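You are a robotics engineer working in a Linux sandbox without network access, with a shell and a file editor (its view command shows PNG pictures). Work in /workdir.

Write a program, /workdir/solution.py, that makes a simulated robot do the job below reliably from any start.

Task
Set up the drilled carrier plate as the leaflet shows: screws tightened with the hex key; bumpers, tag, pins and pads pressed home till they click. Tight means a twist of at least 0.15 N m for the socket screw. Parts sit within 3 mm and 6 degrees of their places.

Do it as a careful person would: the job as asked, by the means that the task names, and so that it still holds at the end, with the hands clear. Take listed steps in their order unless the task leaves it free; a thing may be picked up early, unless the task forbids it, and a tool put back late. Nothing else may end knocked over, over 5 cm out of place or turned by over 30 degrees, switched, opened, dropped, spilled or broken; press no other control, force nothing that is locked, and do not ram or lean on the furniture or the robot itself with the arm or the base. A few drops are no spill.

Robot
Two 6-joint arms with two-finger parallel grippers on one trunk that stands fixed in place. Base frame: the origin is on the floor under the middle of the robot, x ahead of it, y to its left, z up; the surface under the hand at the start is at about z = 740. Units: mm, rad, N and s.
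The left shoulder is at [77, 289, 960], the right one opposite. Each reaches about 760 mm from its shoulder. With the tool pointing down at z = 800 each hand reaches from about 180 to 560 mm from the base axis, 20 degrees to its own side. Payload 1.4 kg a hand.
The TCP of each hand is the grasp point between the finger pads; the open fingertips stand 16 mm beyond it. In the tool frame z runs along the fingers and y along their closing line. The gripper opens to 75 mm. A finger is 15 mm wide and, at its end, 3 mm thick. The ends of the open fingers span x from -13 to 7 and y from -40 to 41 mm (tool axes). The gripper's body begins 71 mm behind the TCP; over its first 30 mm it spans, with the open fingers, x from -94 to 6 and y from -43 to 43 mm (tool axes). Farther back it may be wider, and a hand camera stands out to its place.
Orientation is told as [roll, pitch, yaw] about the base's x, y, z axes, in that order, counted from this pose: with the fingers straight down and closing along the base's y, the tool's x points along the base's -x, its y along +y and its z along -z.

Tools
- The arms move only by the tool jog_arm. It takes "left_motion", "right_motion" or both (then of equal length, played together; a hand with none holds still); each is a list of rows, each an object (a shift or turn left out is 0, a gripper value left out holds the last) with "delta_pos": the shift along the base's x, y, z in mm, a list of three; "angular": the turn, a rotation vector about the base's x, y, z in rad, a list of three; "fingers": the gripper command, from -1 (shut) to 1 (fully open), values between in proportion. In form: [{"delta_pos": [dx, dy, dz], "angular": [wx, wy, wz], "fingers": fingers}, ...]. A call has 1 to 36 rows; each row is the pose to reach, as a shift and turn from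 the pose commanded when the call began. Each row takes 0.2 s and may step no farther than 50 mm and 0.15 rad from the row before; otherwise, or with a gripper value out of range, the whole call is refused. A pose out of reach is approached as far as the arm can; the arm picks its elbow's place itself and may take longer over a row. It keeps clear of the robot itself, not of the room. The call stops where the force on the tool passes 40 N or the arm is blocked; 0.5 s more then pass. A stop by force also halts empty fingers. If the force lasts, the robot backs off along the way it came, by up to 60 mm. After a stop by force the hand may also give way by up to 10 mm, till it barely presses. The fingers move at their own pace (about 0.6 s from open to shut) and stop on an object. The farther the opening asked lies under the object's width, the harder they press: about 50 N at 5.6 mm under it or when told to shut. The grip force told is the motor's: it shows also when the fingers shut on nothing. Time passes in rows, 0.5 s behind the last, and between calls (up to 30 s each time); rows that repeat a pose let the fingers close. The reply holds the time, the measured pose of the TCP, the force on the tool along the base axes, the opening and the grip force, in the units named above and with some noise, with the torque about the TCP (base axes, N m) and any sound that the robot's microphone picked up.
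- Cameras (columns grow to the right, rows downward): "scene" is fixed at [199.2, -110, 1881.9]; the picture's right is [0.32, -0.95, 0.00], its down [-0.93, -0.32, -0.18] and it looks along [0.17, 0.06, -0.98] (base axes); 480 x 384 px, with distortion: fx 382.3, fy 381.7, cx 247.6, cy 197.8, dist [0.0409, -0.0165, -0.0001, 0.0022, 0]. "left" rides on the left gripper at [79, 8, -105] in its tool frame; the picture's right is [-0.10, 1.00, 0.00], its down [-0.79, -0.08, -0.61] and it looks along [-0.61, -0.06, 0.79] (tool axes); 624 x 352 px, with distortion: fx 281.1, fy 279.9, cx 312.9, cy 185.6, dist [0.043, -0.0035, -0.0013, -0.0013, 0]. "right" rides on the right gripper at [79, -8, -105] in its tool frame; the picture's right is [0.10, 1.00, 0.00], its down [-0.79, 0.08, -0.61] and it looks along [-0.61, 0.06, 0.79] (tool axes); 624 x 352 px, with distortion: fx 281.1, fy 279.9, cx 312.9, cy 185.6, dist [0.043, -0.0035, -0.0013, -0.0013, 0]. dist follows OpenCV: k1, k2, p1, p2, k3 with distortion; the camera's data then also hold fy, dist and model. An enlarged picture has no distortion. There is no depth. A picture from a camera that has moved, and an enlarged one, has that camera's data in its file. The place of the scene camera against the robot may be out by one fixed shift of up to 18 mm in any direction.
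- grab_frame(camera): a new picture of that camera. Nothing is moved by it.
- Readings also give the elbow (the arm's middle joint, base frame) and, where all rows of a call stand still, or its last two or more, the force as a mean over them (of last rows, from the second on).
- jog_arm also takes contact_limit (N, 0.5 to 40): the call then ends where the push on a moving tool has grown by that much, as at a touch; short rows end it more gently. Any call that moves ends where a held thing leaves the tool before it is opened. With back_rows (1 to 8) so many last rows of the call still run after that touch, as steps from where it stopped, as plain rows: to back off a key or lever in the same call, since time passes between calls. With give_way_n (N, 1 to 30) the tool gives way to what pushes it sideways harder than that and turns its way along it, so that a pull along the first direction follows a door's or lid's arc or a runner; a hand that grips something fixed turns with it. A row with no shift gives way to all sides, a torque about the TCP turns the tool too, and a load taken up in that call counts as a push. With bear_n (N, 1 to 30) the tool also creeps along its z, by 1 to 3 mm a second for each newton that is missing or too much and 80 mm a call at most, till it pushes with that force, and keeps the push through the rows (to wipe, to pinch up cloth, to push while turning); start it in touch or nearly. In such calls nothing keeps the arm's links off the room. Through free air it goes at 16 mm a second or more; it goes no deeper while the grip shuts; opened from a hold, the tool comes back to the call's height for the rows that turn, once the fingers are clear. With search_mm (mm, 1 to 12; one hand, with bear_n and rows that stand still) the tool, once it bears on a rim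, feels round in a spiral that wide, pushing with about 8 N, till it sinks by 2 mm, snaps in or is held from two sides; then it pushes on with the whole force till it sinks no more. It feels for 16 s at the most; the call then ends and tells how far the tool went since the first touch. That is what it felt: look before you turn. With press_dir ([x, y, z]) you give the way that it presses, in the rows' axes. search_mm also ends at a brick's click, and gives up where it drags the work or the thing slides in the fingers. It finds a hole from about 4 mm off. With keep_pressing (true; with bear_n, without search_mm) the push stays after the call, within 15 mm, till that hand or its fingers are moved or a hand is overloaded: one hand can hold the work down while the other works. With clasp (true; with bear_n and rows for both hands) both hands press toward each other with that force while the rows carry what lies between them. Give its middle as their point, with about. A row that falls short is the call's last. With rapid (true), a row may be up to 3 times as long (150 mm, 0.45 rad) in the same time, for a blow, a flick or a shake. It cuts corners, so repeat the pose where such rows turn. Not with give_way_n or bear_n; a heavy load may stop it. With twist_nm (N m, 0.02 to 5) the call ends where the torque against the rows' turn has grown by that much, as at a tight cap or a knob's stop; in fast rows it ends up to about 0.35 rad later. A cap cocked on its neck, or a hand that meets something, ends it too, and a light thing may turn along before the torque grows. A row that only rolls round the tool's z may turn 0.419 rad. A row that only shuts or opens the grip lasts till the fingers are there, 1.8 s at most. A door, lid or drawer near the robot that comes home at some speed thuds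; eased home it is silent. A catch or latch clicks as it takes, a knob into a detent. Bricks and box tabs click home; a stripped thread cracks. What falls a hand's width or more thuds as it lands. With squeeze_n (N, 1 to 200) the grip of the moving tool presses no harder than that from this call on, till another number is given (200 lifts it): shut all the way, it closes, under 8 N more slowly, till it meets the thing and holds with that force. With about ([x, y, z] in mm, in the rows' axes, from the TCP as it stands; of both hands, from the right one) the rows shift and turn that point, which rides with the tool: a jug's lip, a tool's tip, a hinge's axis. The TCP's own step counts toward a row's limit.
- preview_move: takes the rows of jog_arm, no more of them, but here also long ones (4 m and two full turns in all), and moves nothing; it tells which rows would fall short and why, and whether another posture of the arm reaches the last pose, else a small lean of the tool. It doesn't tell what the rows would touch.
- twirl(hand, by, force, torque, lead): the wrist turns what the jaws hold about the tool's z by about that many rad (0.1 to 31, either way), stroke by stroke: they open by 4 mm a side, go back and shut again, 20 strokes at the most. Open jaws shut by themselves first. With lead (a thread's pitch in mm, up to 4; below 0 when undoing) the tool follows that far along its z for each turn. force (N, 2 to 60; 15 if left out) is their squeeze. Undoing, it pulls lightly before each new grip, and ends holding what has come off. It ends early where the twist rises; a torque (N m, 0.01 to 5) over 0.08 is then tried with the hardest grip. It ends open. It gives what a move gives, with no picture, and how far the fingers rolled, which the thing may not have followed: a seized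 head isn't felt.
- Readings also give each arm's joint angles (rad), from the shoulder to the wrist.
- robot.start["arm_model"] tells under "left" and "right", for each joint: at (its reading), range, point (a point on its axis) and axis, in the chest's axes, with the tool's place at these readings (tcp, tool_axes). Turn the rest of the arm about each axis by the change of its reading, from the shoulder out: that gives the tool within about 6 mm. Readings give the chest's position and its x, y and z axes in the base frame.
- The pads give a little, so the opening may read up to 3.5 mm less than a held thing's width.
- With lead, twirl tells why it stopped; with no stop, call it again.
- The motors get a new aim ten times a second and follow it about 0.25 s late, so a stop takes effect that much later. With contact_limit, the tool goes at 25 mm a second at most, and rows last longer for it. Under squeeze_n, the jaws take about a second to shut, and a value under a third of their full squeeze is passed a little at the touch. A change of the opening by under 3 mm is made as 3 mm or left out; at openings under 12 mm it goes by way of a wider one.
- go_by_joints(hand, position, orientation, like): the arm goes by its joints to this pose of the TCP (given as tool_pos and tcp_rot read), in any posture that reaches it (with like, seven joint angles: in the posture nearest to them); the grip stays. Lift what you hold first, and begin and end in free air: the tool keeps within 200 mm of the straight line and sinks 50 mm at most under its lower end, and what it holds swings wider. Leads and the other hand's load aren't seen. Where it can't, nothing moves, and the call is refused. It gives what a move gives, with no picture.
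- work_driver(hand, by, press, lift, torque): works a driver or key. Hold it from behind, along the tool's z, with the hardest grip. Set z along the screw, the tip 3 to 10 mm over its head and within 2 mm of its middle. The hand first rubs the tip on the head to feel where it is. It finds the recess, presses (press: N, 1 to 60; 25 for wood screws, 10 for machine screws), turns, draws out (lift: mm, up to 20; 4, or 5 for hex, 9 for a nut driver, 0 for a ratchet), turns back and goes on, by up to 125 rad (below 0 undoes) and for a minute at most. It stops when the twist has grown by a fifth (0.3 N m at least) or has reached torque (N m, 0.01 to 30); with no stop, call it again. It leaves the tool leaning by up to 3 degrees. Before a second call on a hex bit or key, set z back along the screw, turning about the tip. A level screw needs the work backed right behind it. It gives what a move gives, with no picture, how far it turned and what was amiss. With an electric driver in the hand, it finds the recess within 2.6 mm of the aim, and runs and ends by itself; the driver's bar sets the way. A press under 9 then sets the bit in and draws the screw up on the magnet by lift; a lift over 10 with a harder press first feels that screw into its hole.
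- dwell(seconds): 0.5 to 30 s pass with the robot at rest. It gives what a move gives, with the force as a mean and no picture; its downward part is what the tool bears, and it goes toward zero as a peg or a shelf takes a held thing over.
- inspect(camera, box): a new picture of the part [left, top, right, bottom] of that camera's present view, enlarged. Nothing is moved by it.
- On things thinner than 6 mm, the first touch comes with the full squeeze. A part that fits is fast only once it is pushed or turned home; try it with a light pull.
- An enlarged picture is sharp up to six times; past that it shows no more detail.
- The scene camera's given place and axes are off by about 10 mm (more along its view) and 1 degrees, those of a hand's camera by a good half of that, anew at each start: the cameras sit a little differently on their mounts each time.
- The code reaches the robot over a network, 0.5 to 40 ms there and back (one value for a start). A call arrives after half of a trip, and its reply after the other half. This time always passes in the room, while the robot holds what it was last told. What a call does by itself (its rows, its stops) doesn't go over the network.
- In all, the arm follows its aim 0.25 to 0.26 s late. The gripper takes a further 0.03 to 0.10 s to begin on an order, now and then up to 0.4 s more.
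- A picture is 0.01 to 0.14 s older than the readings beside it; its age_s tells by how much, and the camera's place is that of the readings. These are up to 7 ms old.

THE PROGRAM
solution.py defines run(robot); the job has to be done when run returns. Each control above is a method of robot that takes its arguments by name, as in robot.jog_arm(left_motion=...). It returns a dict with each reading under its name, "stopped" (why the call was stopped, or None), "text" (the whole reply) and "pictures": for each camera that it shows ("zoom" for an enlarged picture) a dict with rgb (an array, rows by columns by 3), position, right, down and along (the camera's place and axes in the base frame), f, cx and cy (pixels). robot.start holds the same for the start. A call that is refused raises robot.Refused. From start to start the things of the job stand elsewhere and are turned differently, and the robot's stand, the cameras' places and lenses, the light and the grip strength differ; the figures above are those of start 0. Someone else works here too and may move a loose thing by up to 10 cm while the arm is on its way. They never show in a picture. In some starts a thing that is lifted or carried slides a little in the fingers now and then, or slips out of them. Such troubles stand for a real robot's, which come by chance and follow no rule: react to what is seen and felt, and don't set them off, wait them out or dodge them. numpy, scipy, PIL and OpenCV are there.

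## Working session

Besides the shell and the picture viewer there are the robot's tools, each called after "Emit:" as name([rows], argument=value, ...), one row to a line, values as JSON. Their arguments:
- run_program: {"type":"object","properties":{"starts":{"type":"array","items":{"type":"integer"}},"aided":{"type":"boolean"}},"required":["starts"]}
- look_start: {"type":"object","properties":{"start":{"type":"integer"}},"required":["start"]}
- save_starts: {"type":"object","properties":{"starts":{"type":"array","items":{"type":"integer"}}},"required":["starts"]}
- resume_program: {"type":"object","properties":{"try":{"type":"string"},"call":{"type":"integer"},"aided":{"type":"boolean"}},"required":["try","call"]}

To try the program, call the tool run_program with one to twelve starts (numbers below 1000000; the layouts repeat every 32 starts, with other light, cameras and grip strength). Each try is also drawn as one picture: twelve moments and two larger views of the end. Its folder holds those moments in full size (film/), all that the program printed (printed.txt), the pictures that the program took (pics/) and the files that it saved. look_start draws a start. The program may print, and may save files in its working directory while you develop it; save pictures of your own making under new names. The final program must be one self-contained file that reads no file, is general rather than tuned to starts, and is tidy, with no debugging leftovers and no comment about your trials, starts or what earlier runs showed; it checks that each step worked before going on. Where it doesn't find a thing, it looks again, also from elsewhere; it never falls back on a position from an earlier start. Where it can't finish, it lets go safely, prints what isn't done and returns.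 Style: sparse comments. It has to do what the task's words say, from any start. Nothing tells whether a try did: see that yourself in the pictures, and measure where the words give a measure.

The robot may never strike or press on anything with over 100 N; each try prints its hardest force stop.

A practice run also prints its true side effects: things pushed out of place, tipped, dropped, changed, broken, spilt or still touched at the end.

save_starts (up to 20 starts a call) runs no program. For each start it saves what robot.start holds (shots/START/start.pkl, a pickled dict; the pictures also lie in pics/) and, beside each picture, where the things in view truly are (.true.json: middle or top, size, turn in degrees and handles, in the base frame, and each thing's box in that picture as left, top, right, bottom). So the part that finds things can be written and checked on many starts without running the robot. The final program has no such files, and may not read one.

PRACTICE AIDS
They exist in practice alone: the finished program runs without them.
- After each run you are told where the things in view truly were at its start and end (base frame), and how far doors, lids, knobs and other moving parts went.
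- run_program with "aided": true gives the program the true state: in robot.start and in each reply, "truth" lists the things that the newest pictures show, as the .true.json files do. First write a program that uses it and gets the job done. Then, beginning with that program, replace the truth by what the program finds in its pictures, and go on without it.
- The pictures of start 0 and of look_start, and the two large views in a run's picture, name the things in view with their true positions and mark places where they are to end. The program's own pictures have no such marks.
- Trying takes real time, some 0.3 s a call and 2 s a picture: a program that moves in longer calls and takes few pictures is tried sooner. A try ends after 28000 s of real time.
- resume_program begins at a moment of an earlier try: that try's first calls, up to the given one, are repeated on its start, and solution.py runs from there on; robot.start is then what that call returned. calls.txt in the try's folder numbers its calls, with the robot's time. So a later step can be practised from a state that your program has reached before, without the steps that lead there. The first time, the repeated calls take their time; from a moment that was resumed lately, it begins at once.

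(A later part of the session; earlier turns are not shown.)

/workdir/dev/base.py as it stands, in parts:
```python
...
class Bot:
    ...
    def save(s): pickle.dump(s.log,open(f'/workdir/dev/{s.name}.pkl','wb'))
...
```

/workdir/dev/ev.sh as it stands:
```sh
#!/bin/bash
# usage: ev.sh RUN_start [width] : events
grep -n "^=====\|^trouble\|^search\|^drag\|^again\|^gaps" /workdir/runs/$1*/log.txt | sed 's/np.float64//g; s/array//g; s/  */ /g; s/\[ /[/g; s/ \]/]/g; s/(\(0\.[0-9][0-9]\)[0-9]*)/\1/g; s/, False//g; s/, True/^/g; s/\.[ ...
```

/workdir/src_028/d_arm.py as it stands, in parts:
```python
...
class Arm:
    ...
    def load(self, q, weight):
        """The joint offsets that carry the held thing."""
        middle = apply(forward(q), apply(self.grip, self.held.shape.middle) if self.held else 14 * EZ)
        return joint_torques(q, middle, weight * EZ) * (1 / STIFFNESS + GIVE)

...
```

```bash
cd /workdir/dev; for s in 103 101 120 105; do echo "#### $s"; ./ev.sh 028_start$s 130; done
```

```text
#### 103
94:===== left end guide [(right, 50, 0), (left, 50, 15)] lean 15.0 3.12 t 172.3
163:trouble stopped in row 5 (left hand): the held thing left the tool; the commanded pose is now the measured one
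176:search [400.93 -30.88 750.] [bumper] [(pad, ([337, 41, 746.74]), 0.89), (end guide, ([387, -57, 757.06]), 0.81)]
213:===== left end guide [(left, 50, 15)] lean 15.0 1.01 t 330.3
263:===== right end guide [(right, 50, 30), (left, 50, 15)] lean 15.0 4.13 t 358.1
354:===== right screw [(left, 7.8, 7), (right^, 13, 51)] lean 15.0 10.11 t 425.0
436:===== left screw [(left, 7.8, 17), (right^, 13, 82)] lean 60.0 18.74 t 481.3
508:trouble a straight move leaves the reach of the arm
511:===== left screw [(left^, 7.8, 44), (right^, 13, 53)] lean 60.0 17.26 t 552.8
542:===== left screw [(right^, 13, 53)] lean 60.0 12.83 t 577.4
780:gaps [6.5 5.83 5.21 4.66 4.04 3.26 2.68 1.88 1.14 0.43 0.21]
955:gaps [6.5 5.96 5.43 4.89 4.35 3.79 3.33 2.79 2.29 1.73 1.23 0.58 0.26]
1394:===== the key block hex key [] lean 47.99 3.44 t 1241.9
1588:trouble the hex key does not find the hole in its block
1597:===== the key block hex key [] lean 49.13 3.67 t 1373.9
1757:===== tag tag [(left, 28, 0)] lean 0.0 0.98 t 1470.3
1766:trouble the tag is not where it was
1777:search [386.25 252.21 750.] [] [(pad, ([330, 138, 746.7]), 0.91), (gold post, ([350. , 313, 765.99]), 0.66), (tag, ([386.2 , 
1778:===== tag tag [(left, 28, 27)] lean 15.0 1.74 t 1492.5
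1840:===== corner 4 bumper [(right, 28, 0)] lean 0.0 0.11 t 1526.6
1897:===== corner 3 bumper [(left, 28, 0)] lean 0.0 0.32 t 1560.1
1919:===== corner 3 bumper [] lean 0.97 0.0 t 1580.9
1990:===== corner 2 bumper [(right, 28, 45)] lean 45.0 4.59 t 1613.6
2111:drag bumper right [-50.91 50.91 0.] 59.75 [0.67 -1.37 -0.27]
2113:dragged [-47.14 43.79 -0.04]
2122:search [708.83 -157.05 750.] [] [(pad, ([657, -97, 746.75]), 0.74), (pad, ([619, -233, 746.77]), 0.76), (bumper, ([709, -154,
2123:===== corner 1 bumper [(right, 28, 45), (left, 28, 15)] lean 15.0 5.52 t 1692.0
2234:===== thin thin pin [(left, 20, 0)] lean 0.0 0.19 t 1765.0
2239:trouble the thin pin is not where it was
2249:search [483.1 392.01 770.] [] [(gold post, ([350. , 313, 765.99]), 0.66), (thick pin, ([488, 541, 751.97]), 0.74), (black pos
2286:===== thin thin pin [(left, 20, 0)] lean 0.0 0.19 t 1868.2
2291:trouble the thin pin is not where it was
2301:search [418.01 416.48 770.] [thin pin] [(gold post, ([350. , 313, 765.99]), 0.66), (gold post, ([345, 533, 766.]), 0.55), (th
2404:trouble no thin pin can be brought to its place
2455:trouble no thin pin can be brought to its place
#### 101
88:===== right end guide [(right, 50, 30)] lean 30.0 2.25 t 151.2
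140:===== left end guide [(right, 50, 38), (left, 50, 0)] lean 0.0 4.04 t 181.6
224:===== right screw [(left, 13, 38)] lean 45.0 5.83 t 242.7
281:===== left screw [(left, 13, 37), (right^, 7.8, 54), (left^, 13, 80)] lean 0.0 12.61 t 293.9
526:gaps [6.5 5.84 5.17 4.46 3.83 3.18 2.56 1.92 1.22 0.52 0.19]
717:gaps [6.5 6.09 5.62 5.17 4.7 4.24 3.75 3.33 2.89 2.51 2. 1.49 1.17 0.74 0.33]
1134:===== the key block hex key [] lean 39.29 1.88 t 979.5
1327:trouble the hex key does not find the hole in its block
1336:===== the key block hex key [] lean 39.56 1.97 t 1099.1
1529:trouble the hex key does not find the hole in its block
1538:===== the key block hex key [] lean 39.71 1.95 t 1227.7
1742:trouble the hex key does not find the hole in its block
1751:===== the key block hex key [] lean 38.94 1.83 t 1362.0
1955:trouble the hex key does not find the hole in its block
1964:===== the key block hex key [] lean 39.26 1.88 t 1493.6
2168:trouble the hex key does not find the hole in its block
2186:===== tag tag [(left, 28, 27)] lean 15.0 3.31 t 1645.8
2244:===== corner 4 bumper [(right, 28, 0)] lean 0.0 0.15 t 1677.7
2298:===== corner 2 bumper [(right, 28, 38)] lean 38.0 2.63 t 1710.6
2404:===== corner 3 bumper [(left, 28, 0)] lean 0.0 0.34 t 1746.2
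2468:again left 0.0
2498:===== corner 1 bumper [(left, 28, 45)] lean 45.0 5.32 t 1810.4
2640:===== thin thin pin [(left, 20, 15)] lean 15.0 0.87 t 1853.2
2704:===== rough thick pin [(left, 24, 6)] lean 0 100.31 t 1894.5
2744:trouble stopped in row 6 (left hand): the held thing left the tool; the commanded pose is now the measured one
2755:search [450.99 515.71 750.] [] [(thick pin, ([458, 525, 752.03]), 0.67)]
2756:===== rough thick pin [(left, 24, 6)] lean 0 100.3 t 1927.9
2793:search [389.77 158.47 750.] [] [(gold post, ([378, 249, 765.99]), 0.76), (black post, ([374, 90, 775.97]), 0.74), (pad, ([387
2794:===== rough thick pin [(left, 24, 4)] lean 0 100.17 t 1963.9
2827:search [390.11 160.1 750.] [black post] [(gold post, ([378, 249, 765.99]), 0.76), (pad, ([387, 16, 746.74]), 0.92), (thick pi
2865:===== rough thick pin [(left, 24, 4)] lean 0 100.21 t 2102.4
2900:search [392.52 87.92 750.] [] [(hex key, ([530, 80, 819.]), 0.71), (pad, ([387, 16, 746.74]), 0.92), (thick pin, ([370, 85.1 
2901:===== rough thick pin [(left, 25, 4)] lean 0 100.3 t 2146.3
2936:search [389.94 91.44 750.] [] [(gold post, ([378, 249, 765.99]), 0.76), (hex key, ([365, 41.5 , 747.]), 0.76), (pad, ([379, 2
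2937:===== thick thick pin [(right, 24, 15), (left^, 16, 68)] lean 30.0 6.5 t 2187.8
3024:===== E gold post [(left, 20, 15)] lean 15.0 0.22 t 2253.9
3082:===== D gold post [(left, 20, 38)] lean 38.0 2.36 t 2284.4
#### 120
102:===== left end guide [(right, 42, 30), (left, 50, 0)] lean 0.0 4.92 t 191.1
185:===== right end guide [(right, 50, 38), (left, 50, 30)] lean 30.0 5.03 t 249.2
267:===== left screw [(left, 13, 28)] lean 55.0 7.11 t 308.4
289:===== left screw [] lean 64.05 7.32 t 328.9
534:trouble the screw does not go in at left
544:===== right screw [(left, 13, 38)] lean 45.0 5.76 t 464.6
600:===== left screw [(left, 13, 38)] lean 45.0 6.63 t 502.8
800:gaps [6.5 6.07 5.46 4.74 4.06 3.46 2.77 2.09 1.35 0.75 0.25]
867:trouble stopped in row 1 (right hand): the held thing left the tool; the commanded pose is now the measured one
879:search [505.25 -39.86 778.] [] [(pad, ([364, 13, 746.68]), 0.92), (pad, ([370, -61, 746.75]), 0.88), (bumper, ([629, 3, 748.98
983:gaps [4.66 3.96 3.3 2.62 1.94 1.38 0.75 0.2]
1245:===== the key block hex key [] lean 46.64 3.19 t 1095.8
1440:trouble the hex key does not find the hole in its block
1449:===== the key block hex key [] lean 43.79 2.7 t 1217.8
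1645:trouble the hex key does not find the hole in its block
1654:===== the key block hex key [] lean 48.26 3.51 t 1343.0
1866:trouble the hex key does not find the hole in its block
1875:===== the key block hex key [] lean 46.26 3.12 t 1482.3
2078:trouble the hex key does not find the hole in its block
2087:===== the key block hex key [] lean 47.03 3.26 t 1609.6
2282:trouble the hex key does not find the hole in its block
2301:===== tag tag [(left, 28, 0)] lean 0.0 0.98 t 1757.1
2373:===== corner 4 bumper [(right, 28, 0)] lean 0.0 0.08 t 1791.9
2395:===== corner 4 bumper [] lean 0.13 0.0 t 1810.3
2433:===== corner 2 bumper [(right, 28, 30)] lean 30.0 1.36 t 1828.6
2493:===== corner 1 bumper [(left, 28, 38)] lean 38.0 3.67 t 1866.4
2511:===== corner 1 bumper [] lean 39.07 1.84 t 1883.0
2652:===== corner 3 bumper [(right, 28, 55), (left, 28, 0)] lean 0.0 6.72 t 1940.3
2744:===== thin thin pin [(left, 20, 15)] lean 15.0 0.19 t 2011.8
2837:===== thick thick pin [(left, 24, 0), (right^, 24, 48)] lean 30.0 5.49 t 2058.5
2932:===== E gold post [(left, 20, 15)] lean 15.0 0.22 t 2128.2
2994:===== D gold post [(left, 20, 17)] lean 15.0 0.27 t 2164.8
3055:===== A black post [(left, 20, 15)] lean 15.0 0.24 t 2198.2
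3113:===== C black post [(left, 20, 30)] lean 30.0 2.19 t 2228.6
3169:===== E pad [(right, 24, 15)] lean 15.0 1.11 t 2258.3
3231:===== D pad [(left, 24, 0)] lean 0.0 0.67 t 2299.9
#### 105
120:===== left end guide [(right, 50, 30)] lean 30.0 2.25 t 240.7
146:trouble the end guide has turned in the fingers
149:===== right end guide [(left, 50, 15)] lean 15.0 3.07 t 266.2
251:===== left end guide [(right, 50, 0), (left, 50, 0)] lean 0.0 2.95 t 329.0
337:===== right screw [(left, 7.8, 10), (right^, 13, 51)] lean 15.0 7.51 t 394.2
416:===== left screw [(left, 13, 38)] lean 45.0 5.91 t 452.5
607:gaps [6.5 5.91 5.28 4.54 3.98 3.31 2.52 1.79 1.11 0.42 0.14]
749:gaps [6.5 5.93 5.3 4.69 3.99 3.43 2.74 1.98 1.27 0.62 0.2]
1015:===== the key block hex key [] lean 14.08 0.11 t 980.5
1055:===== tag tag [(left, 28, 4)] lean 38.0 3.4 t 1004.7
1107:trouble the arm fell short
1117:search [348.82 74.87 778.] [] [(pad, ([247, 68, 746.71]), 0.94), (gold post, ([236, 145, 765.99]), 0.74)]
1118:===== tag tag [] lean 38.49 1.75 t 1048.4
1154:trouble the arm fell short
1164:search [348.42 74.8 778.] [] [(pad, ([247, 68, 746.71]), 0.94), (gold post, ([236, 145, 765.99]), 0.74)]
1165:===== tag tag [] lean 38.56 1.76 t 1085.5
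1202:trouble the arm fell short
1212:search [348.89 74.77 778.] [] [(pad, ([247, 68, 746.71]), 0.94), (gold post, ([236, 145, 765.99]), 0.74)]
1213:===== tag tag [] lean 38.55 1.76 t 1129.5
1250:trouble the arm fell short
1260:search [348.74 74.41 778.] [] [(pad, ([247, 68, 746.71]), 0.94), (gold post, ([236, 145, 765.99]), 0.74)]
1261:===== tag tag [] lean 38.77 1.8 t 1165.8
1297:trouble the arm fell short
1307:search [349.08 75.05 778.] [] [(pad, ([247, 68, 746.71]), 0.94), (gold post, ([236, 145, 765.99]), 0.74)]
1317:===== corner 4 bumper [(right, 28, 15)] lean 15.0 0.61 t 1220.0
1377:===== corner 2 bumper [(right, 28, 0)] lean 0.0 0.61 t 1257.2
1386:trouble the bumper is not where it was
1396:search [233.04 -172.22 750.] [] [(pad, ([219, -15, 746.73]), 0.97), (pad, ([236, -239, 746.72]), 0.82), (bumper, ([250, -124,
1397:===== corner 2 bumper [(right, 28, 0)] lean 0.0 0.21 t 1279.0
1454:===== corner 3 bumper [(right, 28, 30)] lean 30.0 2.59 t 1309.4
1527:===== corner 1 bumper [(right, 28, 38)] lean 38.0 2.87 t 1351.6
1641:===== thin thin pin [(left, 20, 0)] lean 0.0 0.07 t 1397.2
1706:===== thick thick pin [(left, 24, 15), (right^, 24, 51)] lean 15.0 4.96 t 1435.7
1790:===== D gold post [(left, 20, 15)] lean 15.0 0.34 t 1491.4
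1848:===== E gold post [(left, 20, 15)] lean 15.0 0.22 t 1523.7
1908:===== A black post [(left, 20, 0)] lean 0.0 0.05 t 1556.3
1964:===== C black post [(left, 20, 15)] lean 15.0 0.24 t 1585.8
2022:===== E pad [(right, 24, 0)] lean 0.0 0.76 t 1617.3
2029:trouble the arm fell short
2039:search [190.15 -253.64 750.] [] [(pad, ([238, -239, 746.72]), 0.82)]
2040:===== E pad [(right, 24, 0)] lean 0.0 0.76 t 1651.7
2096:===== D pad [(left, 24, 0)] lean 0.0 0.93 t 1683.2
2157:===== A pad [(left, 24, 15)] lean 15.0 1.32 t 1721.7
2211:===== C pad [(right, 24, 0)] lean 0.0 0.7 t 1750.3
```

```bash
cd /workdir/runs; ls 028_start106 | head -30; for s in 106 111 97 103 101 120 105 116 107 99; do tail -n 3 028_start$s/printed.txt | cut -c1-250; done; cat /workdir/dev/lg.sh; cat /workdir/dev/show.py
```

```text
calls.txt
film
film.png
log.txt
pics
printed.txt
solution.py
views.pk
the gold post does not go in at E
Not done: screw at left.
t 1611 calls 1143 cpu 129
the bumper does not go in at corner 1
ABORT
t 2301 calls 1615 cpu 139
no gold post can be brought to its place
ABORT
t 2310 calls 1263 cpu 233
no thin pin can be brought to its place
ABORT
t 2303 calls 1244 cpu 253
stopped in row 6 (left hand): the held thing left the tool; the commanded pose is now the measured one
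ABORT
t 2304 calls 1343 cpu 160
Not done: the hex key is not back in its block.
ABORT
t 2306 calls 1460 cpu 170
the arm fell short
Not done: tag at tag.
t 1789 calls 1124 cpu 148
the bumper is not where it was
The plate is set up.
t 1825 calls 1187 cpu 135
the black post is not where it was
ABORT
t 2300 calls 1366 cpu 196
the bumper is not where it was
The plate is set up.
t 1986 calls 1220 cpu 133
#!/bin/bash
# usage: lg.sh RUN_start from to [width]
sed -n "$2,$3p" /workdir/runs/$1*/log.txt | grep -v "jog_arm.*} $\| inspect \|grab_frame\| dwell " | sed 's/np.float64//g; s/  */ /g; s/\[ /[/g; s/ \]/]/g' | cut -c1-${4:-150}
from harness import *
"show.py RUN_start idx... [RUN_start idx...] [xSCALE] [gGAMMA] [cCOLS] [raw]"
opt=lambda c,d:next((float(a[1:]) for a in sys.argv[1:] if a[0]==c and a[1:2].isdigit()),d)
ims=[];groups=[]
for a in sys.argv[1:]:
    if '_start' in a: groups.append((a,[]))
    elif not(a[0] in 'xgc' and a[1:2].isdigit()) and a!='raw': groups[-1][1].append(a)
for run,sel in groups:
    for i,v in enumerate(kept(run)):
        if sel and str(i) not in sel and v.info[0] not in sel and v.info[1] not in sel: continue
        items=[(KINDS[v.info[1]].shape,v.info[2])] if v.info[1] in KINDS and 'raw' not in sys.argv else []
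        im=np.ascontiguousarray((255*(v.rgb/255.)**opt('g',.7)).astype('u1'))
        im=draw(v,v.pose,items,1,[(v.hand,v.tool,.5)],im=im);cv2.putText(im,f'{run[9:]}:{i} {v.info[0]}',(5,20),0,.6,(255,255,0));ims.append(im)
sheet(ims,int(opt('c',4 if len(ims)>9 else 3 if len(ims)>4 else 2)),opt('x',.6 if len(ims)>9 else .8))
```

```bash
cd /workdir/dev; bash lg.sh 028_start106 366 470 170
```

```text
doubtful []
search [492.99 -92.15 750.] [] [('pad', array([516.76, 41.3 , 746.72]), (0.8942648551721988)), ('pad', array([441.72, -159.76, 746.73]), (0.8835688726959711)), ('pad', ar
===== left screw [('right', False, 7.8, 8), ('left', True, 13, 65)] lean 0.0 6.87 t 356.7
[v39 examine]
examine screw 0.7 0.58 102 [0.68 0.98 -0.88] [-37.39 -42.81]
[v40 examine]
examine screw 0.67 0.56 100 [-0.23 0.12 -0.05] [-37.4 -42.81]
miss [0.15 -0.15 1.16 0.01 -0. 0.06]
closed 4.9 7.8 54.1 [-0.13 0.17 -1.27 -0.01 0. -0.06]
held screw 0.7 84 [-0.06 -0.12 -0.04 -0.02 1.29 -0.12]
[v41 held]
STOPTEXT t: 371.8
left_tool_pos: [301.5, 467.8, 1002.8]
left_tcp_rot: [-0.018, -0.147, 0.546]
left_wrist_force: [-0.1, -0.2, -0.6]
left_torque: [0.02, 0.02, 0.0]
left_grip_width: 42.6
left_finger_force: 0.1
left_joint angles: [-0.613, 0.122, 0.0, 1.59, 1.285, 1.543, -0.066]
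left_elbow: [103.0, 329.9, 1222.0]
right_tool_pos: [479.6, -57.2, 837.6]
right_tcp_rot: [0.143, -0.293, 0.415]
right_wrist_force: [2.1, 0.8, 0.8]
right_torque: [-0.02, 0.06, 0.01]
right_grip_width: 0.0
right_finger_force: 41.5
right_joint angles: [0.476, 0.81, 0.0, 1.257, 0.775, 1.445, 0.059]
right_elbow: [248.0, -202.8, 1141.9]
right joints allow a turn about the tool's z of: [1.92, -2.094]
chest position: [-0.1, -0.1, 960.1]
chest axes: [[1.0, 0.0, 0.0], [0.0, 1.0, 0.0], [0.0, 0.0, 1.0]]
stopped in row 6 (right hand): the held thing left the tool; the commanded pose is now the measured one
241 jog_arm 371.8 w3.2 c51 {'right_motion': 22} stopped in row 6 (right hand): the held thing left the tool; the commanded pose is now the measured one
trouble stopped in row 6 (right hand): the held thing left the tool; the commanded pose is now the measured one
doubtful [('screw', array([502., -40., 746.]), (0.78), 0.49), ('screw', array([502., -40., 746.]), (0.78), 0.49), ('screw', array([417., 310., 764.]), 0.0, 0.32), ('screw
search [460.99 -73.67 750.] ['screw'] [('pad', array([516.76, 41.3 , 746.72]), (0.8942648551721988)), ('pad', array([441.72, -159.76, 746.73]), (0.8835688726959711)), ('p
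doubtful [('screw', array([502., -40., 746.]), (0.47), 0.48), ('screw', array([502., -40., 746.]), (0.46), 0.49), ('screw', array([366., 314., 763.]), 0.0, 0.4)]
doubtful [('screw', array([502., -40., 746.]), (0.47), 0.48), ('screw', array([408., 450., 757.]), (0.31), 0.2), ('screw', array([413., 255., 753.]), (0.31), 0.22), ('scr
doubtful [('screw', array([502., -40., 746.]), (0.4), 0.48), ('screw', array([386., 248., 746.]), (0.25), 0.21), ('screw', array([416., 250., 750.]), (0.37), 0.22)]
trouble no screw can be brought to its place
trouble no screw can be brought to its place
trouble no screw can be brought to its place
trouble no screw can be brought to its place
```

```bash
cd /workdir; cat src/f_world.py; ls runs/028_start106/pics | head -5; ls runs/028_start106/pics | wc -l; ls runs/028_start106/film
```

```text
# ---------------------------------------------------------------- finding the things

class Thing:
    def __init__(self, kind, pose, fill=1.0, edges=1.0):
        self.kind, self.pose, self.shape = kind, pose, kind.shape
        self.home, self.fill, self.edges = False, fill, edges
        self.sure = edges > 0.38 and fill > 0.3 and 2 * edges + fill > 1.42

    def middle(self):
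        return apply(self.pose, self.shape.middle)


def placed(kind, x):
    """Rotations and origins for rows of x: the middle's place, the yaw and the tilt."""
    R = Rotation.from_euler('ZY', x[:, 3:]).as_matrix()
    return R, x[:, :3] - R @ kind.shape.middle


def pose_of(kind, x):
    R, origin = placed(kind, x[None])
    return frame(R[0], origin[0])


class Guess:
    def __init__(self, kind, chosen, gain, area, x):
        self.kind, self.chosen, self.gain, self.area, self.x, self.pose = kind, chosen, gain, area, x, pose_of(kind, x)


class Evidence:
    """For one colour, how much each pixel of the views speaks for (+) or against (-) a thing of that colour."""

    def __init__(self, world, views, colour, known):
        self.views, self.maps, self.lenses = views, [], []
        taken = np.max([COLOURS[name] for name in (colour, 'black', 'green', 'orange', 'brass', 'red')], axis=0)
        table = np.int8(100 * (COLOURS[colour] + taken - 1)) | 1
        for view in views:
            votes = table.take(view.tones)
            if colour == 'steel':
                votes[(votes > 0) & (cv2.morphologyEx(np.uint8(votes > -50), cv2.MORPH_OPEN, np.ones((5, 5), np.uint8)) == 0)] = -1
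            votes[world.blind(view, colour, known)] = 0
            self.maps.append(np.pad(votes, 1))
            K = np.array([[view.f[0], 0, view.c[0] + 1.5], [0, view.f[1], view.c[1] + 1.5], [0, 0, 1]])
            self.lenses.append(np.float32(K @ inv(view.pose)[:3]))

    def read(self, i, P):
        lens, votes = self.lenses[i], self.maps[i]
        u, v, depth = lens[:, :3] @ np.float32(P).reshape(-1, 3).T + lens[:, 3:]
        depth = np.maximum(depth, 1)
        u, v = np.int32((u / depth).clip(0, votes.shape[1] - 1)), np.int32((v / depth).clip(0, votes.shape[0] - 1))
        return votes.take(v * votes.shape[1] + u).reshape(P.shape[:-1]) * np.float32(0.01)

    def mean(self, P):
        votes = np.array([self.read(i, P) for i in range(len(self.views))])
        return votes.sum(0) / ((votes != 0).sum(0) + 0.5)

    def rate(self, kind, x, chosen):
        """The area of outline that speaks for each guess, and the area that can be judged at all."""
        R, origin = placed(kind, x)
        middles, normals = kind.painted.skin
        P = np.float32(middles @ R.transpose(0, 2, 1) + origin[:, None])
        gain, area = np.zeros((2, len(x)))
        for i in chosen:
            ray = self.views[i].pose[:3, 3] - x[:, :3]
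            facing = np.maximum((unit(ray)[:, None] @ R)[:, 0] @ normals.T, 0) * np.minimum(1, 350 / norm(ray, axis=1))[:, None] ** 2
            votes = self.read(i, P)
            gain, area = gain + (facing * votes).sum(1), area + (facing * (votes != 0)).sum(1)
        return gain, area

    def near(self, point, most=9):
        around = point + box(-12, 12, -12, 12, 0, 20)
        worth = [np.mean(self.read(i, around) != 0) / norm(view.pose[:3, 3] - point) for i, view in enumerate(self.views)]
        return [i for i in np.argsort(worth)[::-1][:most] if worth[i] > 0]

    def search(self, kind, x, spread, chosen, rounds=6, count=50):
        rng, spread = np.random.default_rng(0), np.array(spread, float)
        for _ in range(rounds):
            tries = x + spread * rng.standard_normal((count, 5))
            tries[0] = x
            gain, area = self.rate(kind, tries, chosen)
            order = np.argsort(-gain)
            x = tries[order[0]]
            off = tries[order[:7]] - x
            off[:, 3] = wrap(off[:, 3])
            spread = np.minimum(spread, 0.7 * np.sqrt(np.mean(off ** 2, axis=0)) + 0.25 * spread)
        return gain[order[0]], area[order[0]], x

    def explain(self, thing):
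        for view, votes in zip(self.views, self.maps):
            votes[np.pad(view.outline(thing.shape, thing.pose, 2), 1) & (votes > 0)] = 0


class World:
    """What is known to stand on the bench."""

    def __init__(self, plate, views):
        self.plate, self.things, self.ghosts, self.bench = plate, [], [], None
        grid = np.mgrid[100:1100:10, -900:900:10, TABLE:TABLE + 1].transpose(1, 2, 3, 0)[:, :, 0]
        wood = np.uint8(Evidence(self, views, 'wood', []).mean(grid) > 0.2)
        _, labels, stats, _ = cv2.connectedComponentsWithStats(cv2.morphologyEx(wood, cv2.MORPH_OPEN, np.ones((3, 3), np.uint8)))
        top = apply(inv(plate), grid[np.isin(labels, 1 + np.flatnonzero(stats[1:, 4] > 300))])
        low, high = np.percentile(top, (0.2, 99.8), axis=0)
        self.bench = Thing(Kind('bench', 'wood', 1, Shape().add_solid(box(low[0] - 5, high[0] + 5, low[1] - 5, high[1] + 5, -1, 0))),
                           level(plate, TABLE))
        for kind in (LEAFLET, TRAY, RACK, BLOCK):
            self.things += self.find_fixture(views, kind)

    def grid(self, step):
        low, high = self.bench.kind.corners.min(0), self.bench.kind.corners.max(0)
        return apply(self.bench.pose, np.mgrid[low[0]:high[0]:step, low[1]:high[1]:step, 0:1].transpose(1, 2, 3, 0)[:, :, 0])

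    def all(self, *kinds):
        return [thing for thing in self.things if thing.kind in kinds]

    def floor(self, P):
        z = np.full(P.shape[:-1], TABLE)
        for shape, pose, top in [(PLATE, self.plate, PLATE_TOP)] + [(thing.shape, thing.pose, TABLE + thing.kind.height - (thing.kind is TRAY))
                                                                    for thing in self.all(TRAY, RACK, BLOCK)]:
            z[(abs(apply(inv(pose), P)[..., :2]) < shape.hulls[0].max(0)[:2]).all(-1)] = top
        return z

    def inside(self, P):
        """How far the points lie inside the bench's edge."""
        P, corners = apply(inv(self.bench.pose), P)[..., :2], self.bench.kind.corners[:, :2]
        return np.minimum(P - corners.min(0), corners.max(0) - P).min(-1)

    def over_hole(self, kind, point):
        holes = [apply(thing.pose, (x, y, 0)) for thing in self.all(RACK) for x, y, _ in RACK_HOLES]
        return any(norm((hole - point)[:2]) < 18 for hole in (holes if kind is not KEY else [thing.middle() for thing in self.all(BLOCK)]))

    def blind(self, view, colour, known):
        """The pixels that say nothing about a loose thing of this colour."""
        mask = view.outline(view.hand, view.tool, 1.5)
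        if self.bench and colour != 'red':
            mask |= ~view.outline(self.bench.shape, self.bench.pose)
        if colour in ('steel', 'pale', 'wood'):
            mask |= view.outline(PLATE, self.plate, 4)
        for thing in known:
            if thing.kind in (LEAFLET, KEY) or thing.kind.colour == colour or {thing.kind.colour, colour} == {'black', 'steel'}:
                mask |= view.outline(thing.shape, thing.pose, 6 if thing.kind is LEAFLET else 2.5)
        return mask

    def blockers(self, *without):
        """A function that lists what may hide an edge in a view."""
        solid = [(PLATE, self.plate, -0.3)] + [(thing.shape, thing.pose, -0.3 if thing.kind in (TRAY, RACK, BLOCK) else 0.5)
                                               for thing in self.things if thing not in without]
        return lambda view: own_hand(view) + solid

    def refine(self, kind, pose, views, doubt, free=False):
        """Fit a resting thing's edges to the views; the doubt is that of its place on the floor."""
        middle = apply(pose, kind.shape.middle)
        turn = 1e-3 if kind.round and abs(pose[2, 2]) > 0.999 else 0.1
        sigma = [doubt] * 3 + [0.15] * 3 if free else [doubt, doubt, 0.05, 1e-3, 1e-3, turn]
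        return fit(kind.shape, pose, [(view, view.pose) for view in views], sigma, shift(middle), self.blockers(), colour=kind.colour)

    def find_fixture(self, views, kind):
        evidence, spots = Evidence(self, views, kind.colour, self.things), self.grid(22).reshape(-1, 3)
        z = TABLE + kind.height / 2
        spots = spots[np.argsort(-evidence.mean(spots * (1, 1, 0) + (0, 0, min(z, TABLE + 30))))[:len(spots) // 5]]
        x = np.c_[spots[:, :2], np.tile((z, heading(self.plate[:3, 0]), 0), (len(spots), 1))]
        x = x[np.argmax(evidence.rate(kind, x, range(0, len(views), 2))[0])]
        gain, area, x = evidence.search(kind, x, (15, 15, 0, 0.25, 0), range(len(views)), 8)
        if gain < 0.35 * area or area < 2000:
            return []
        chosen = [views[i] for i in evidence.near(x[:3] * (1, 1, 0) + (-70 * (kind is LEAFLET), 0, TABLE), 8)]
        rough = max((self.refine(kind, pose_of(kind, x) @ shift(back, 0, 0), chosen, 12 if back else 5)
                     for back in ((20, 40, 60) if kind is LEAFLET else (0,))), key=lambda found: found.score)
        return [Thing(kind, self.refine(kind, rough.pose, chosen, 2).pose)]

    def guesses(self, evidence, kind, seed):
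        """The ways in which such a thing may rest near the seed, by the colours."""
        chosen, options = evidence.near(seed), []
        floors = np.unique(self.floor(seed + box(-9, 9, -9, 9, 0, 0)))
        for tilt in kind.rests:
            lift = -((kind.corners - kind.shape.middle) @ ry(tilt)[2]).min()
            for z in floors if tilt or not kind.stub or not self.over_hole(kind, seed) else [floors.max() - kind.stub]:
                turn = 0 if kind.round and np.sin(tilt) < 0.01 else 2
                reach = 6 + 0.3 * kind.height * np.sin(tilt)
                found = evidence.search(kind, np.r_[seed[:2], z + lift, 0, tilt], (reach, reach, 0, turn, 0), chosen, 4, 30 + 50 * turn)
                for flip in np.arange(0, 6, np.pi / (2 if kind is GUIDE else 1))[:4 if turn else 1] if found[0] > 0.05 * found[1] else ():
                    options.append(Guess(kind, chosen, *evidence.search(kind, found[2] + (0, 0, 0, flip, 0), (3, 3, 0, 0.1 * turn, 0), chosen, 4, 30)))
        best = max(options, key=lambda guess: guess.gain, default=None)
        if best and kind.stub > 12 and kind is not KEY and best.gain < 0.7 * best.area:
            options.append(Guess(kind, chosen, *evidence.search(kind, np.r_[best.x[:4], 0.9], (8, 8, 6, 2, 0.5), chosen, 9, 150)))
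        return options

    def judge(self, evidence, guesses):
        """The guess whose edges and colours fit best."""
        top = max([guess.gain for guess in guesses], default=0)
        rivals = sorted((guess for guess in guesses if guess.gain > max(0.62 * top, 0.2 * guess.area)), key=lambda guess: -guess.gain)[:6]
        for guess in rivals:
            usual = guess.x[4] in guess.kind.rests
            found = self.refine(guess.kind, guess.pose, [evidence.views[i] for i in guess.chosen[:4]], 2.5, not usual)
            sunk = 0 if usual else TABLE - apply(found.pose, guess.kind.corners)[:, 2].min()
            guess.pose, guess.edges = shift(0, 0, max(sunk, 0)) @ found.pose, found.score
            guess.worth = (0.1 + found.score) * np.sqrt(guess.gain) * (1 if guess.x[4] == guess.kind.rests[0] else 0.93 if usual else 0.85)
        return max(rivals, key=lambda guess: guess.worth, default=None)

    def detect(self, views, kinds):
        """Add the things of these kinds, all of one colour, that the views show for sure; returns the doubtful finds."""
        evidence, grid, doubtful = Evidence(self, views, kinds[0].colour, self.things), self.grid(4), []
        grid[..., 2] = self.floor(grid)
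        heights = (8, 57) if KEY in kinds else (5, 16)
        heat = cv2.GaussianBlur(np.max([evidence.mean(grid + (0, 0, z)) for z in heights], axis=0).astype(np.float32), (0, 0), 0.7)
        for _ in range(6 * sum(kind.count for kind in kinds) + 4):
            peak, wanted = np.unravel_index(np.argmax(heat), heat.shape), [kind for kind in kinds if kind in self.missing()]
            if heat[peak] < -0.3 or not wanted:
                break
            heat[norm(grid[..., :2] - grid[peak][:2], axis=2) < 22] = -1
            if evidence.mean(grid[peak] + np.outer(heights, EZ)).max() > -0.2:
                best = self.judge(evidence, [guess for kind in wanted for guess in self.guesses(evidence, kind, grid[peak])])
                if best and best.area > 0.1 * min(len(views), 3) * norm(best.kind.painted.skin[1], axis=1).sum():
                    thing = Thing(best.kind, best.pose, best.gain / best.area, best.edges)
                    if thing.sure and not self.clashes(thing):
                        self.things.append(thing)
                        evidence.explain(thing)
                    else:
                        doubtful.append(thing)
        return doubtful

    def in_rack(self, views, kind):
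        """Finds of such a thing standing or leaning in the holes of the rack."""
        evidence, found, radius = Evidence(self, views, kind.colour, self.things), [], kind.corners[kind.corners[:, 2] < 5, 0].max()
        for rack, (x, y, bore) in itertools.product(self.all(RACK), RACK_HOLES):
            pose, lean = rack.pose @ shift(x, y, RACK.height - kind.stub), 0.08 * (bore - radius) if kind is SCREW else 0.04
            chosen = evidence.near(apply(pose, kind.shape.middle), 4)
            if bore > radius and chosen:
                for doubt in (1, 0.3):
                    best = fit(kind.shape, pose, [(views[i], views[i].pose) for i in chosen], doubt * np.array([1.5, 1.5, 0.5, lean, lean, 1e-3]),
                               shift(apply(pose, 7 * EZ)), self.blockers(), colour=kind.colour)
                    pose = best.pose
                axis = pose[:3, 2]
                gain, area = evidence.rate(kind, np.r_[apply(pose, kind.shape.middle), heading(axis), angle(axis, EZ)][None], chosen)
                found.append(Thing(kind, pose, max(gain[0] / (area[0] + 1), 0.35 * (kind.colour == 'steel')), best.score * (best.count > 40)))
        return found

    def clashes(self, thing):
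        points = apply(thing.pose, thing.kind.cloud)
        return any(other.shape.distance(apply(inv(other.pose), points)).min() < -1.5 or norm(other.middle() - thing.middle()) < 10
                   for other in self.all(*PARTS) if norm(other.middle() - thing.middle()) < 90)

    def coverage(self, view, P):
        uv = view.project(apply(inv(view.pose), P))
        shown = view.inside(uv, 8)
        shown[shown] = ~view.outline(view.hand, view.tool, 3)[tuple(np.int32(uv[shown]).T[::-1])]
        for thing in self.all(LEAFLET, BLOCK):
            shown &= ~thing.shape.hides(apply(inv(thing.pose), view.pose[:3, 3]), apply(inv(thing.pose), P), 5)
        return shown * np.minimum(1.5, (330 / norm(P - view.pose[:3, 3], axis=1)) ** 2)

    def missing(self):
        return [kind for kind in (KEY, *PARTS) for _ in range(kind.count - len(self.all(kind)))]

    def find_missing(self, views):
        doubtful = []
        for colour in ('red', 'orange', 'green', 'brass', 'black', 'steel'):
            kinds = [kind for kind in dict.fromkeys(self.missing()) if kind.colour == colour]
            doubtful += self.detect(views, kinds) if kinds else []
        for kind in dict.fromkeys(self.missing()):
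            doubtful += self.in_rack(views, kind) if kind.stub and kind is not KEY else []
        note('doubtful', [(t.kind.name, t.middle().round(), round(t.fill, 2), round(t.edges, 2)) for t in doubtful if t.edges > 0.2])
        for thing in sorted(doubtful, key=lambda thing: -3 * thing.edges - thing.fill):
            haunted = not thing.sure and any(ghost.kind is thing.kind and norm(ghost.middle() - thing.middle()) < 15 for ghost in self.ghosts)
            if thing.kind in self.missing() and thing.fill > 0.1 and 3 * thing.edges + thing.fill > 1.1 and not haunted and not self.clashes(thing):
                self.things.append(thing)
000_left.json
000_left.png
000_right.json
000_right.png
000_scene.json
726
00_0s.png
01_44s.png
02_93s.png
03_162s.png
04_263s.png
05_363s.png
06_581s.png
07_801s.png
08_987s.png
09_1154s.png
10_1422s.png
11_1611s.png
```

View /workdir/runs/028_start106/film.png

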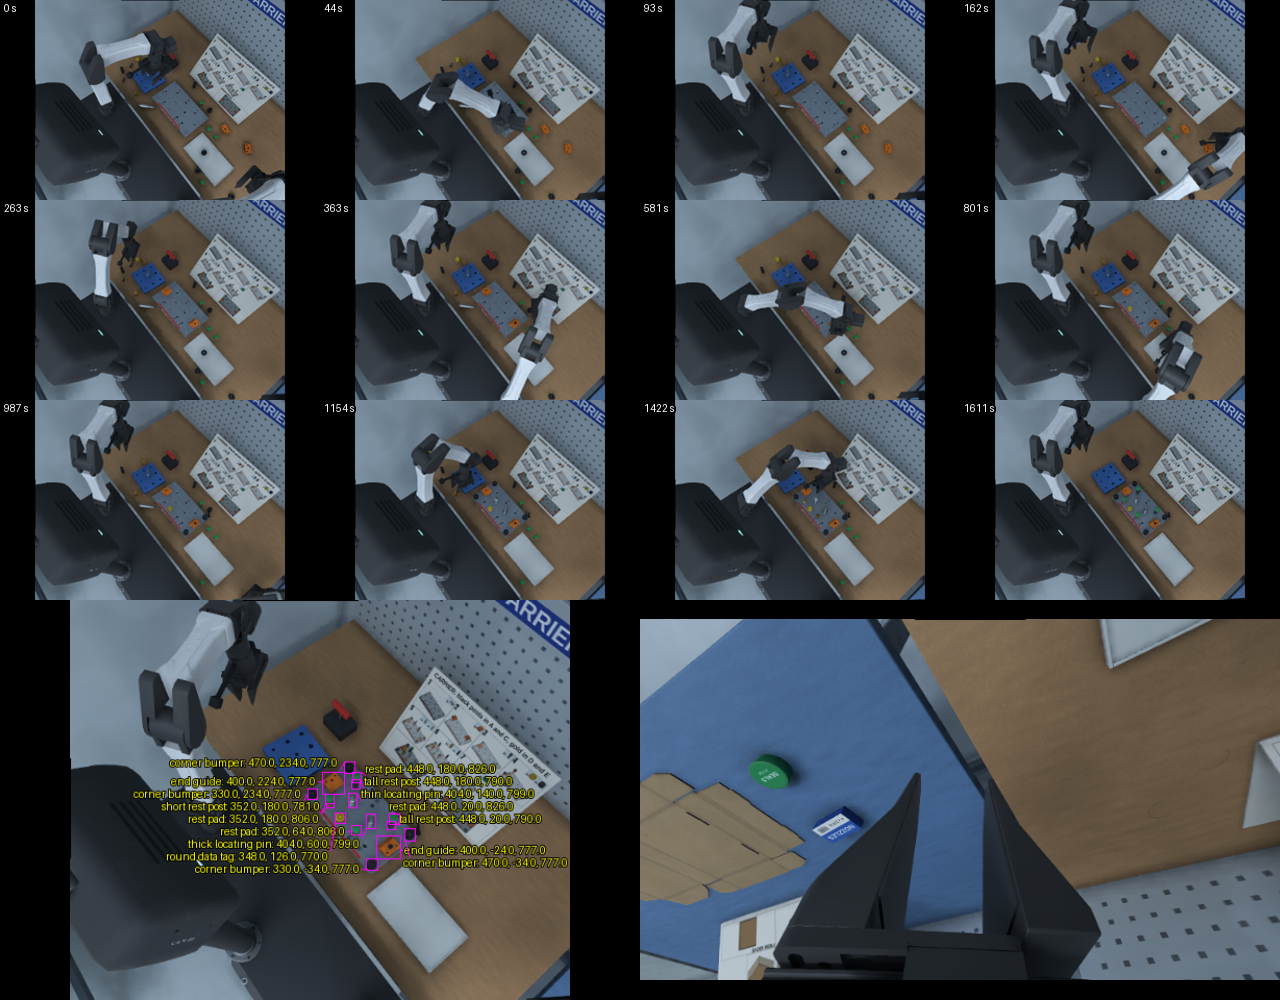

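```bash
cd /workdir/runs/028_start106; sed -n 419p log.txt | sed 's/np.float64//g; s/array//g; s/  */ /g' | cut -c1-900; sed -n 409,418p log.txt | cut -c1-120; grep -n "grab_frame" calls.txt | sed -n 55,70p | cut -c1-100; ls pics | sed -n 190,215p | tr '\n' ' '
```

```text
search [460.99 -73.67 750. ] ['screw'] [('pad', ([516.76, 41.3 , 746.72]), (0.8942648551721988)), ('pad', ([ 441.72, -159.76, 746.73]), (0.8835688726959711)), ('pad', ([ 441.74, -100.94, 746.75]), (0.8912673687644407)), ('bumper', ([522.21, -22.88, 749.03]), (0.9237456320974761))]
242 dwell 373.0 w1.2 c51 {'seconds': 0.7} 
243 jog_arm 373.7 w0.7 c51 {'right_motion': 1, 'squeeze_n': 200} 
244 jog_arm 377.9 w4.6 c51 {'right_motion': 18} 
245 jog_arm 381.6 w3.6 c51 {'right_motion': 15} 
246 grab_frame None w1.0 c51 {'camera': 'right'} 
247 jog_arm 384.9 w3.4 c51 {'right_motion': 13} 
248 grab_frame None w1.6 c51 {'camera': 'right'} 
249 jog_arm 388.2 w3.3 c51 {'right_motion': 13} 
250 grab_frame None w1.1 c51 {'camera': 'right'} 
doubtful [('screw', array([502., -40., 746.]), np.float64(0.78), 0.49), ('screw', array([502., -40., 746.]), np.float64(
253:253 396.2 s grab_frame
255:255 399.6 s grab_frame
258:258 405.9 s grab_frame
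260:260 410.3 s grab_frame
262:262 414.2 s grab_frame
265:265 421.7 s grab_frame
267:267 426.9 s grab_frame
269:269 430.2 s grab_frame
271:271 434.9 s grab_frame
274:274 441.4 s grab_frame
277:277 452.3 s grab_frame
280:280 462.3 s grab_frame
283:283 470.6 s grab_frame
286:286 477.6 s grab_frame
289:289 484.2 s grab_frame
296:296 503.5 s grab_frame
1151_zoom.png 1153_zoom.json 1153_zoom.png 1159_zoom.json 1159_zoom.png 1161_left.json 1161_left.png 1162_zoom.json 1162_zoom.png 1164_left.json 1164_left.png 1165_zoom.json 1165_zoom.png 1176_left.json 1176_left.png 1177_zoom.json 1177_zoom.png 1179_zoom.json 1179_zoom.png 117_zoom.json 117_zoom.png 1181_zoom.json 1181_zoom.png 1187_zoom.json 1187_zoom.png 1189_left.json 
```

```bash
cd /workdir/runs/028_start106; sed -n 244,252p calls.txt; ls pics | grep "^2[45][0-9]_.*png" | tr '\n' ' '; python -c "
from PIL import Image
import glob
fs=sorted(glob.glob('pics/2[45][0-9]_right.png'))[-5:-1]
ims=[Image.open(f) for f in fs]
W=Image.new('RGB',(1248,704))
for i,m in enumerate(ims): W.paste(m,(624*(i%2),352*(i//2)))
W.save('/workdir/v/a.png');print(fs)"
```

```text
244 377.9 s jog_arm
245 381.6 s jog_arm
246 381.6 s grab_frame
247 384.9 s jog_arm
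248 384.9 s grab_frame
249 388.2 s jog_arm
250 388.2 s grab_frame
251 393.0 s jog_arm
252 396.2 s jog_arm
240_zoom.png 249_zoom.png 250_zoom.png 252_zoom.png 253_zoom.png []
```

View /workdir/v/a.png

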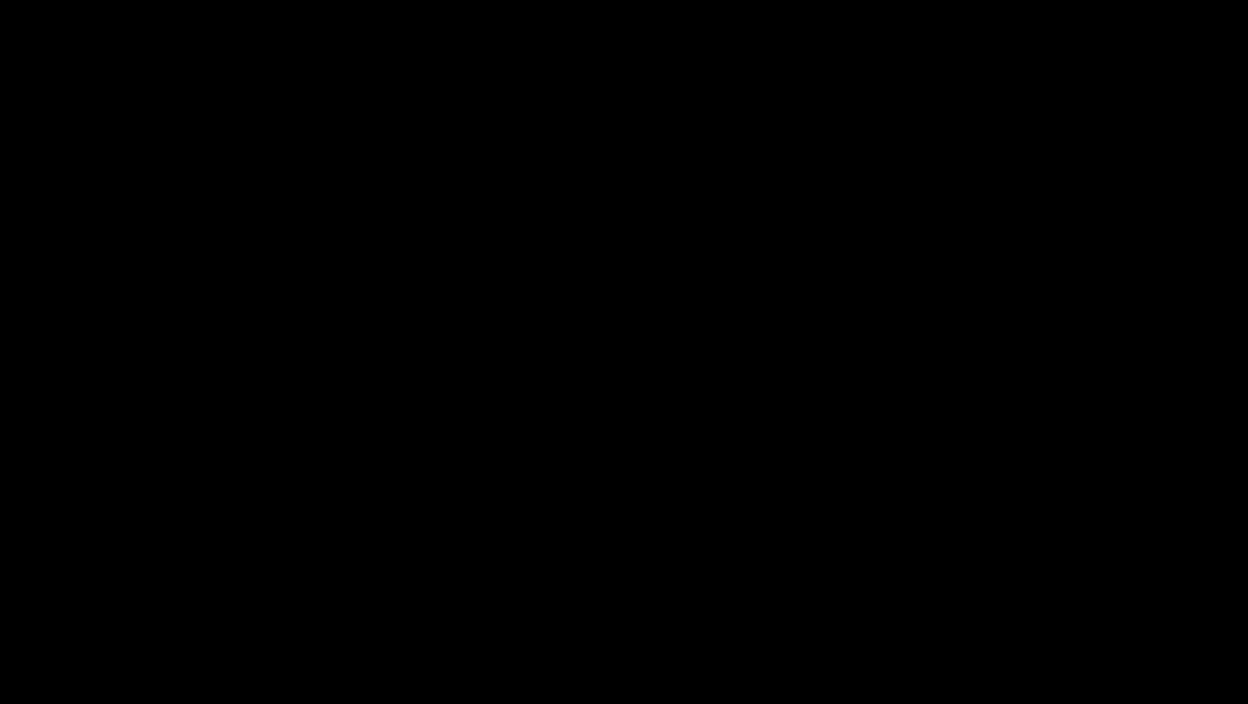

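```bash
cd /workdir/runs/028_start106; cat pics/240_zoom.json | cut -c1-600; echo; cat > /workdir/dev/near.py <<'E'
"near.py RUN x y z [t0 t1] : crops of the program's wide pictures round a point"
import sys,glob,json,re,numpy as np,cv2
run=glob.glob('/workdir/runs/'+sys.argv[1]+'*')[0];P=np.array(sys.argv[2:5],float);n0,n1=(int(a) for a in sys.argv[5:7]) if len(sys.argv)>5 else (0,9999)
out=[]
for f in sorted(glob.glob(run+'/pics/*.json'),key=lambda f:int(f.split('/')[-1].split('_')[0])):
    n=int(f.split('/')[-1].split('_')[0])
    if not n0<=n<=n1 or 'scene' in f or 'zoom' in f: continue
    j=json.load(open(f));d=P-j['position'];c=np.array([d@j['right'],d@j['down'],d@j['along']])
    if c[2]<50 or c[2]>420: continue
    u,v=j['f']*c[0]/c[2]+j['cx'],j['f']*c[1]/c[2]+j['cy']
    if 40<u<584 and 30<v<300:
        im=cv2.imread(f[:-4]+'png');r=int(60*j['f']/c[2])
        im=cv2.resize(cv2.getRectSubPix(im,(2*r,2*r),(u,v)),(300,300),interpolation=cv2.INTER_CUBIC)
        im=np.uint8(255*(im/255.)**.7);cv2.putText(im,str(n),(3,16),0,.5,(0,255,255));out.append(im)
if len(out)>8: out=[out[i] for i in np.linspace(0,len(out)-1,8).astype(int)]
while len(out)%4: out.append(out[0]*0)
cv2.imwrite('/workdir/v/a.png',np.vstack([np.hstack(out[i:i+4]) for i in range(0,len(out),4)]))
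E
cd /workdir/dev; python near.py 028_start106 502 -40 746 255 330
```

```text
{"position": [216.3, 534.3, 879.5], "right": [0.908, 0.4189, 0.0143], "down": [0.3226, -0.7202, 0.6142], "along": [0.2676, -0.5531, -0.789], "f": 1664.4, "cx": 352.4, "cy": 383.0, "age_s": 0.077}
```

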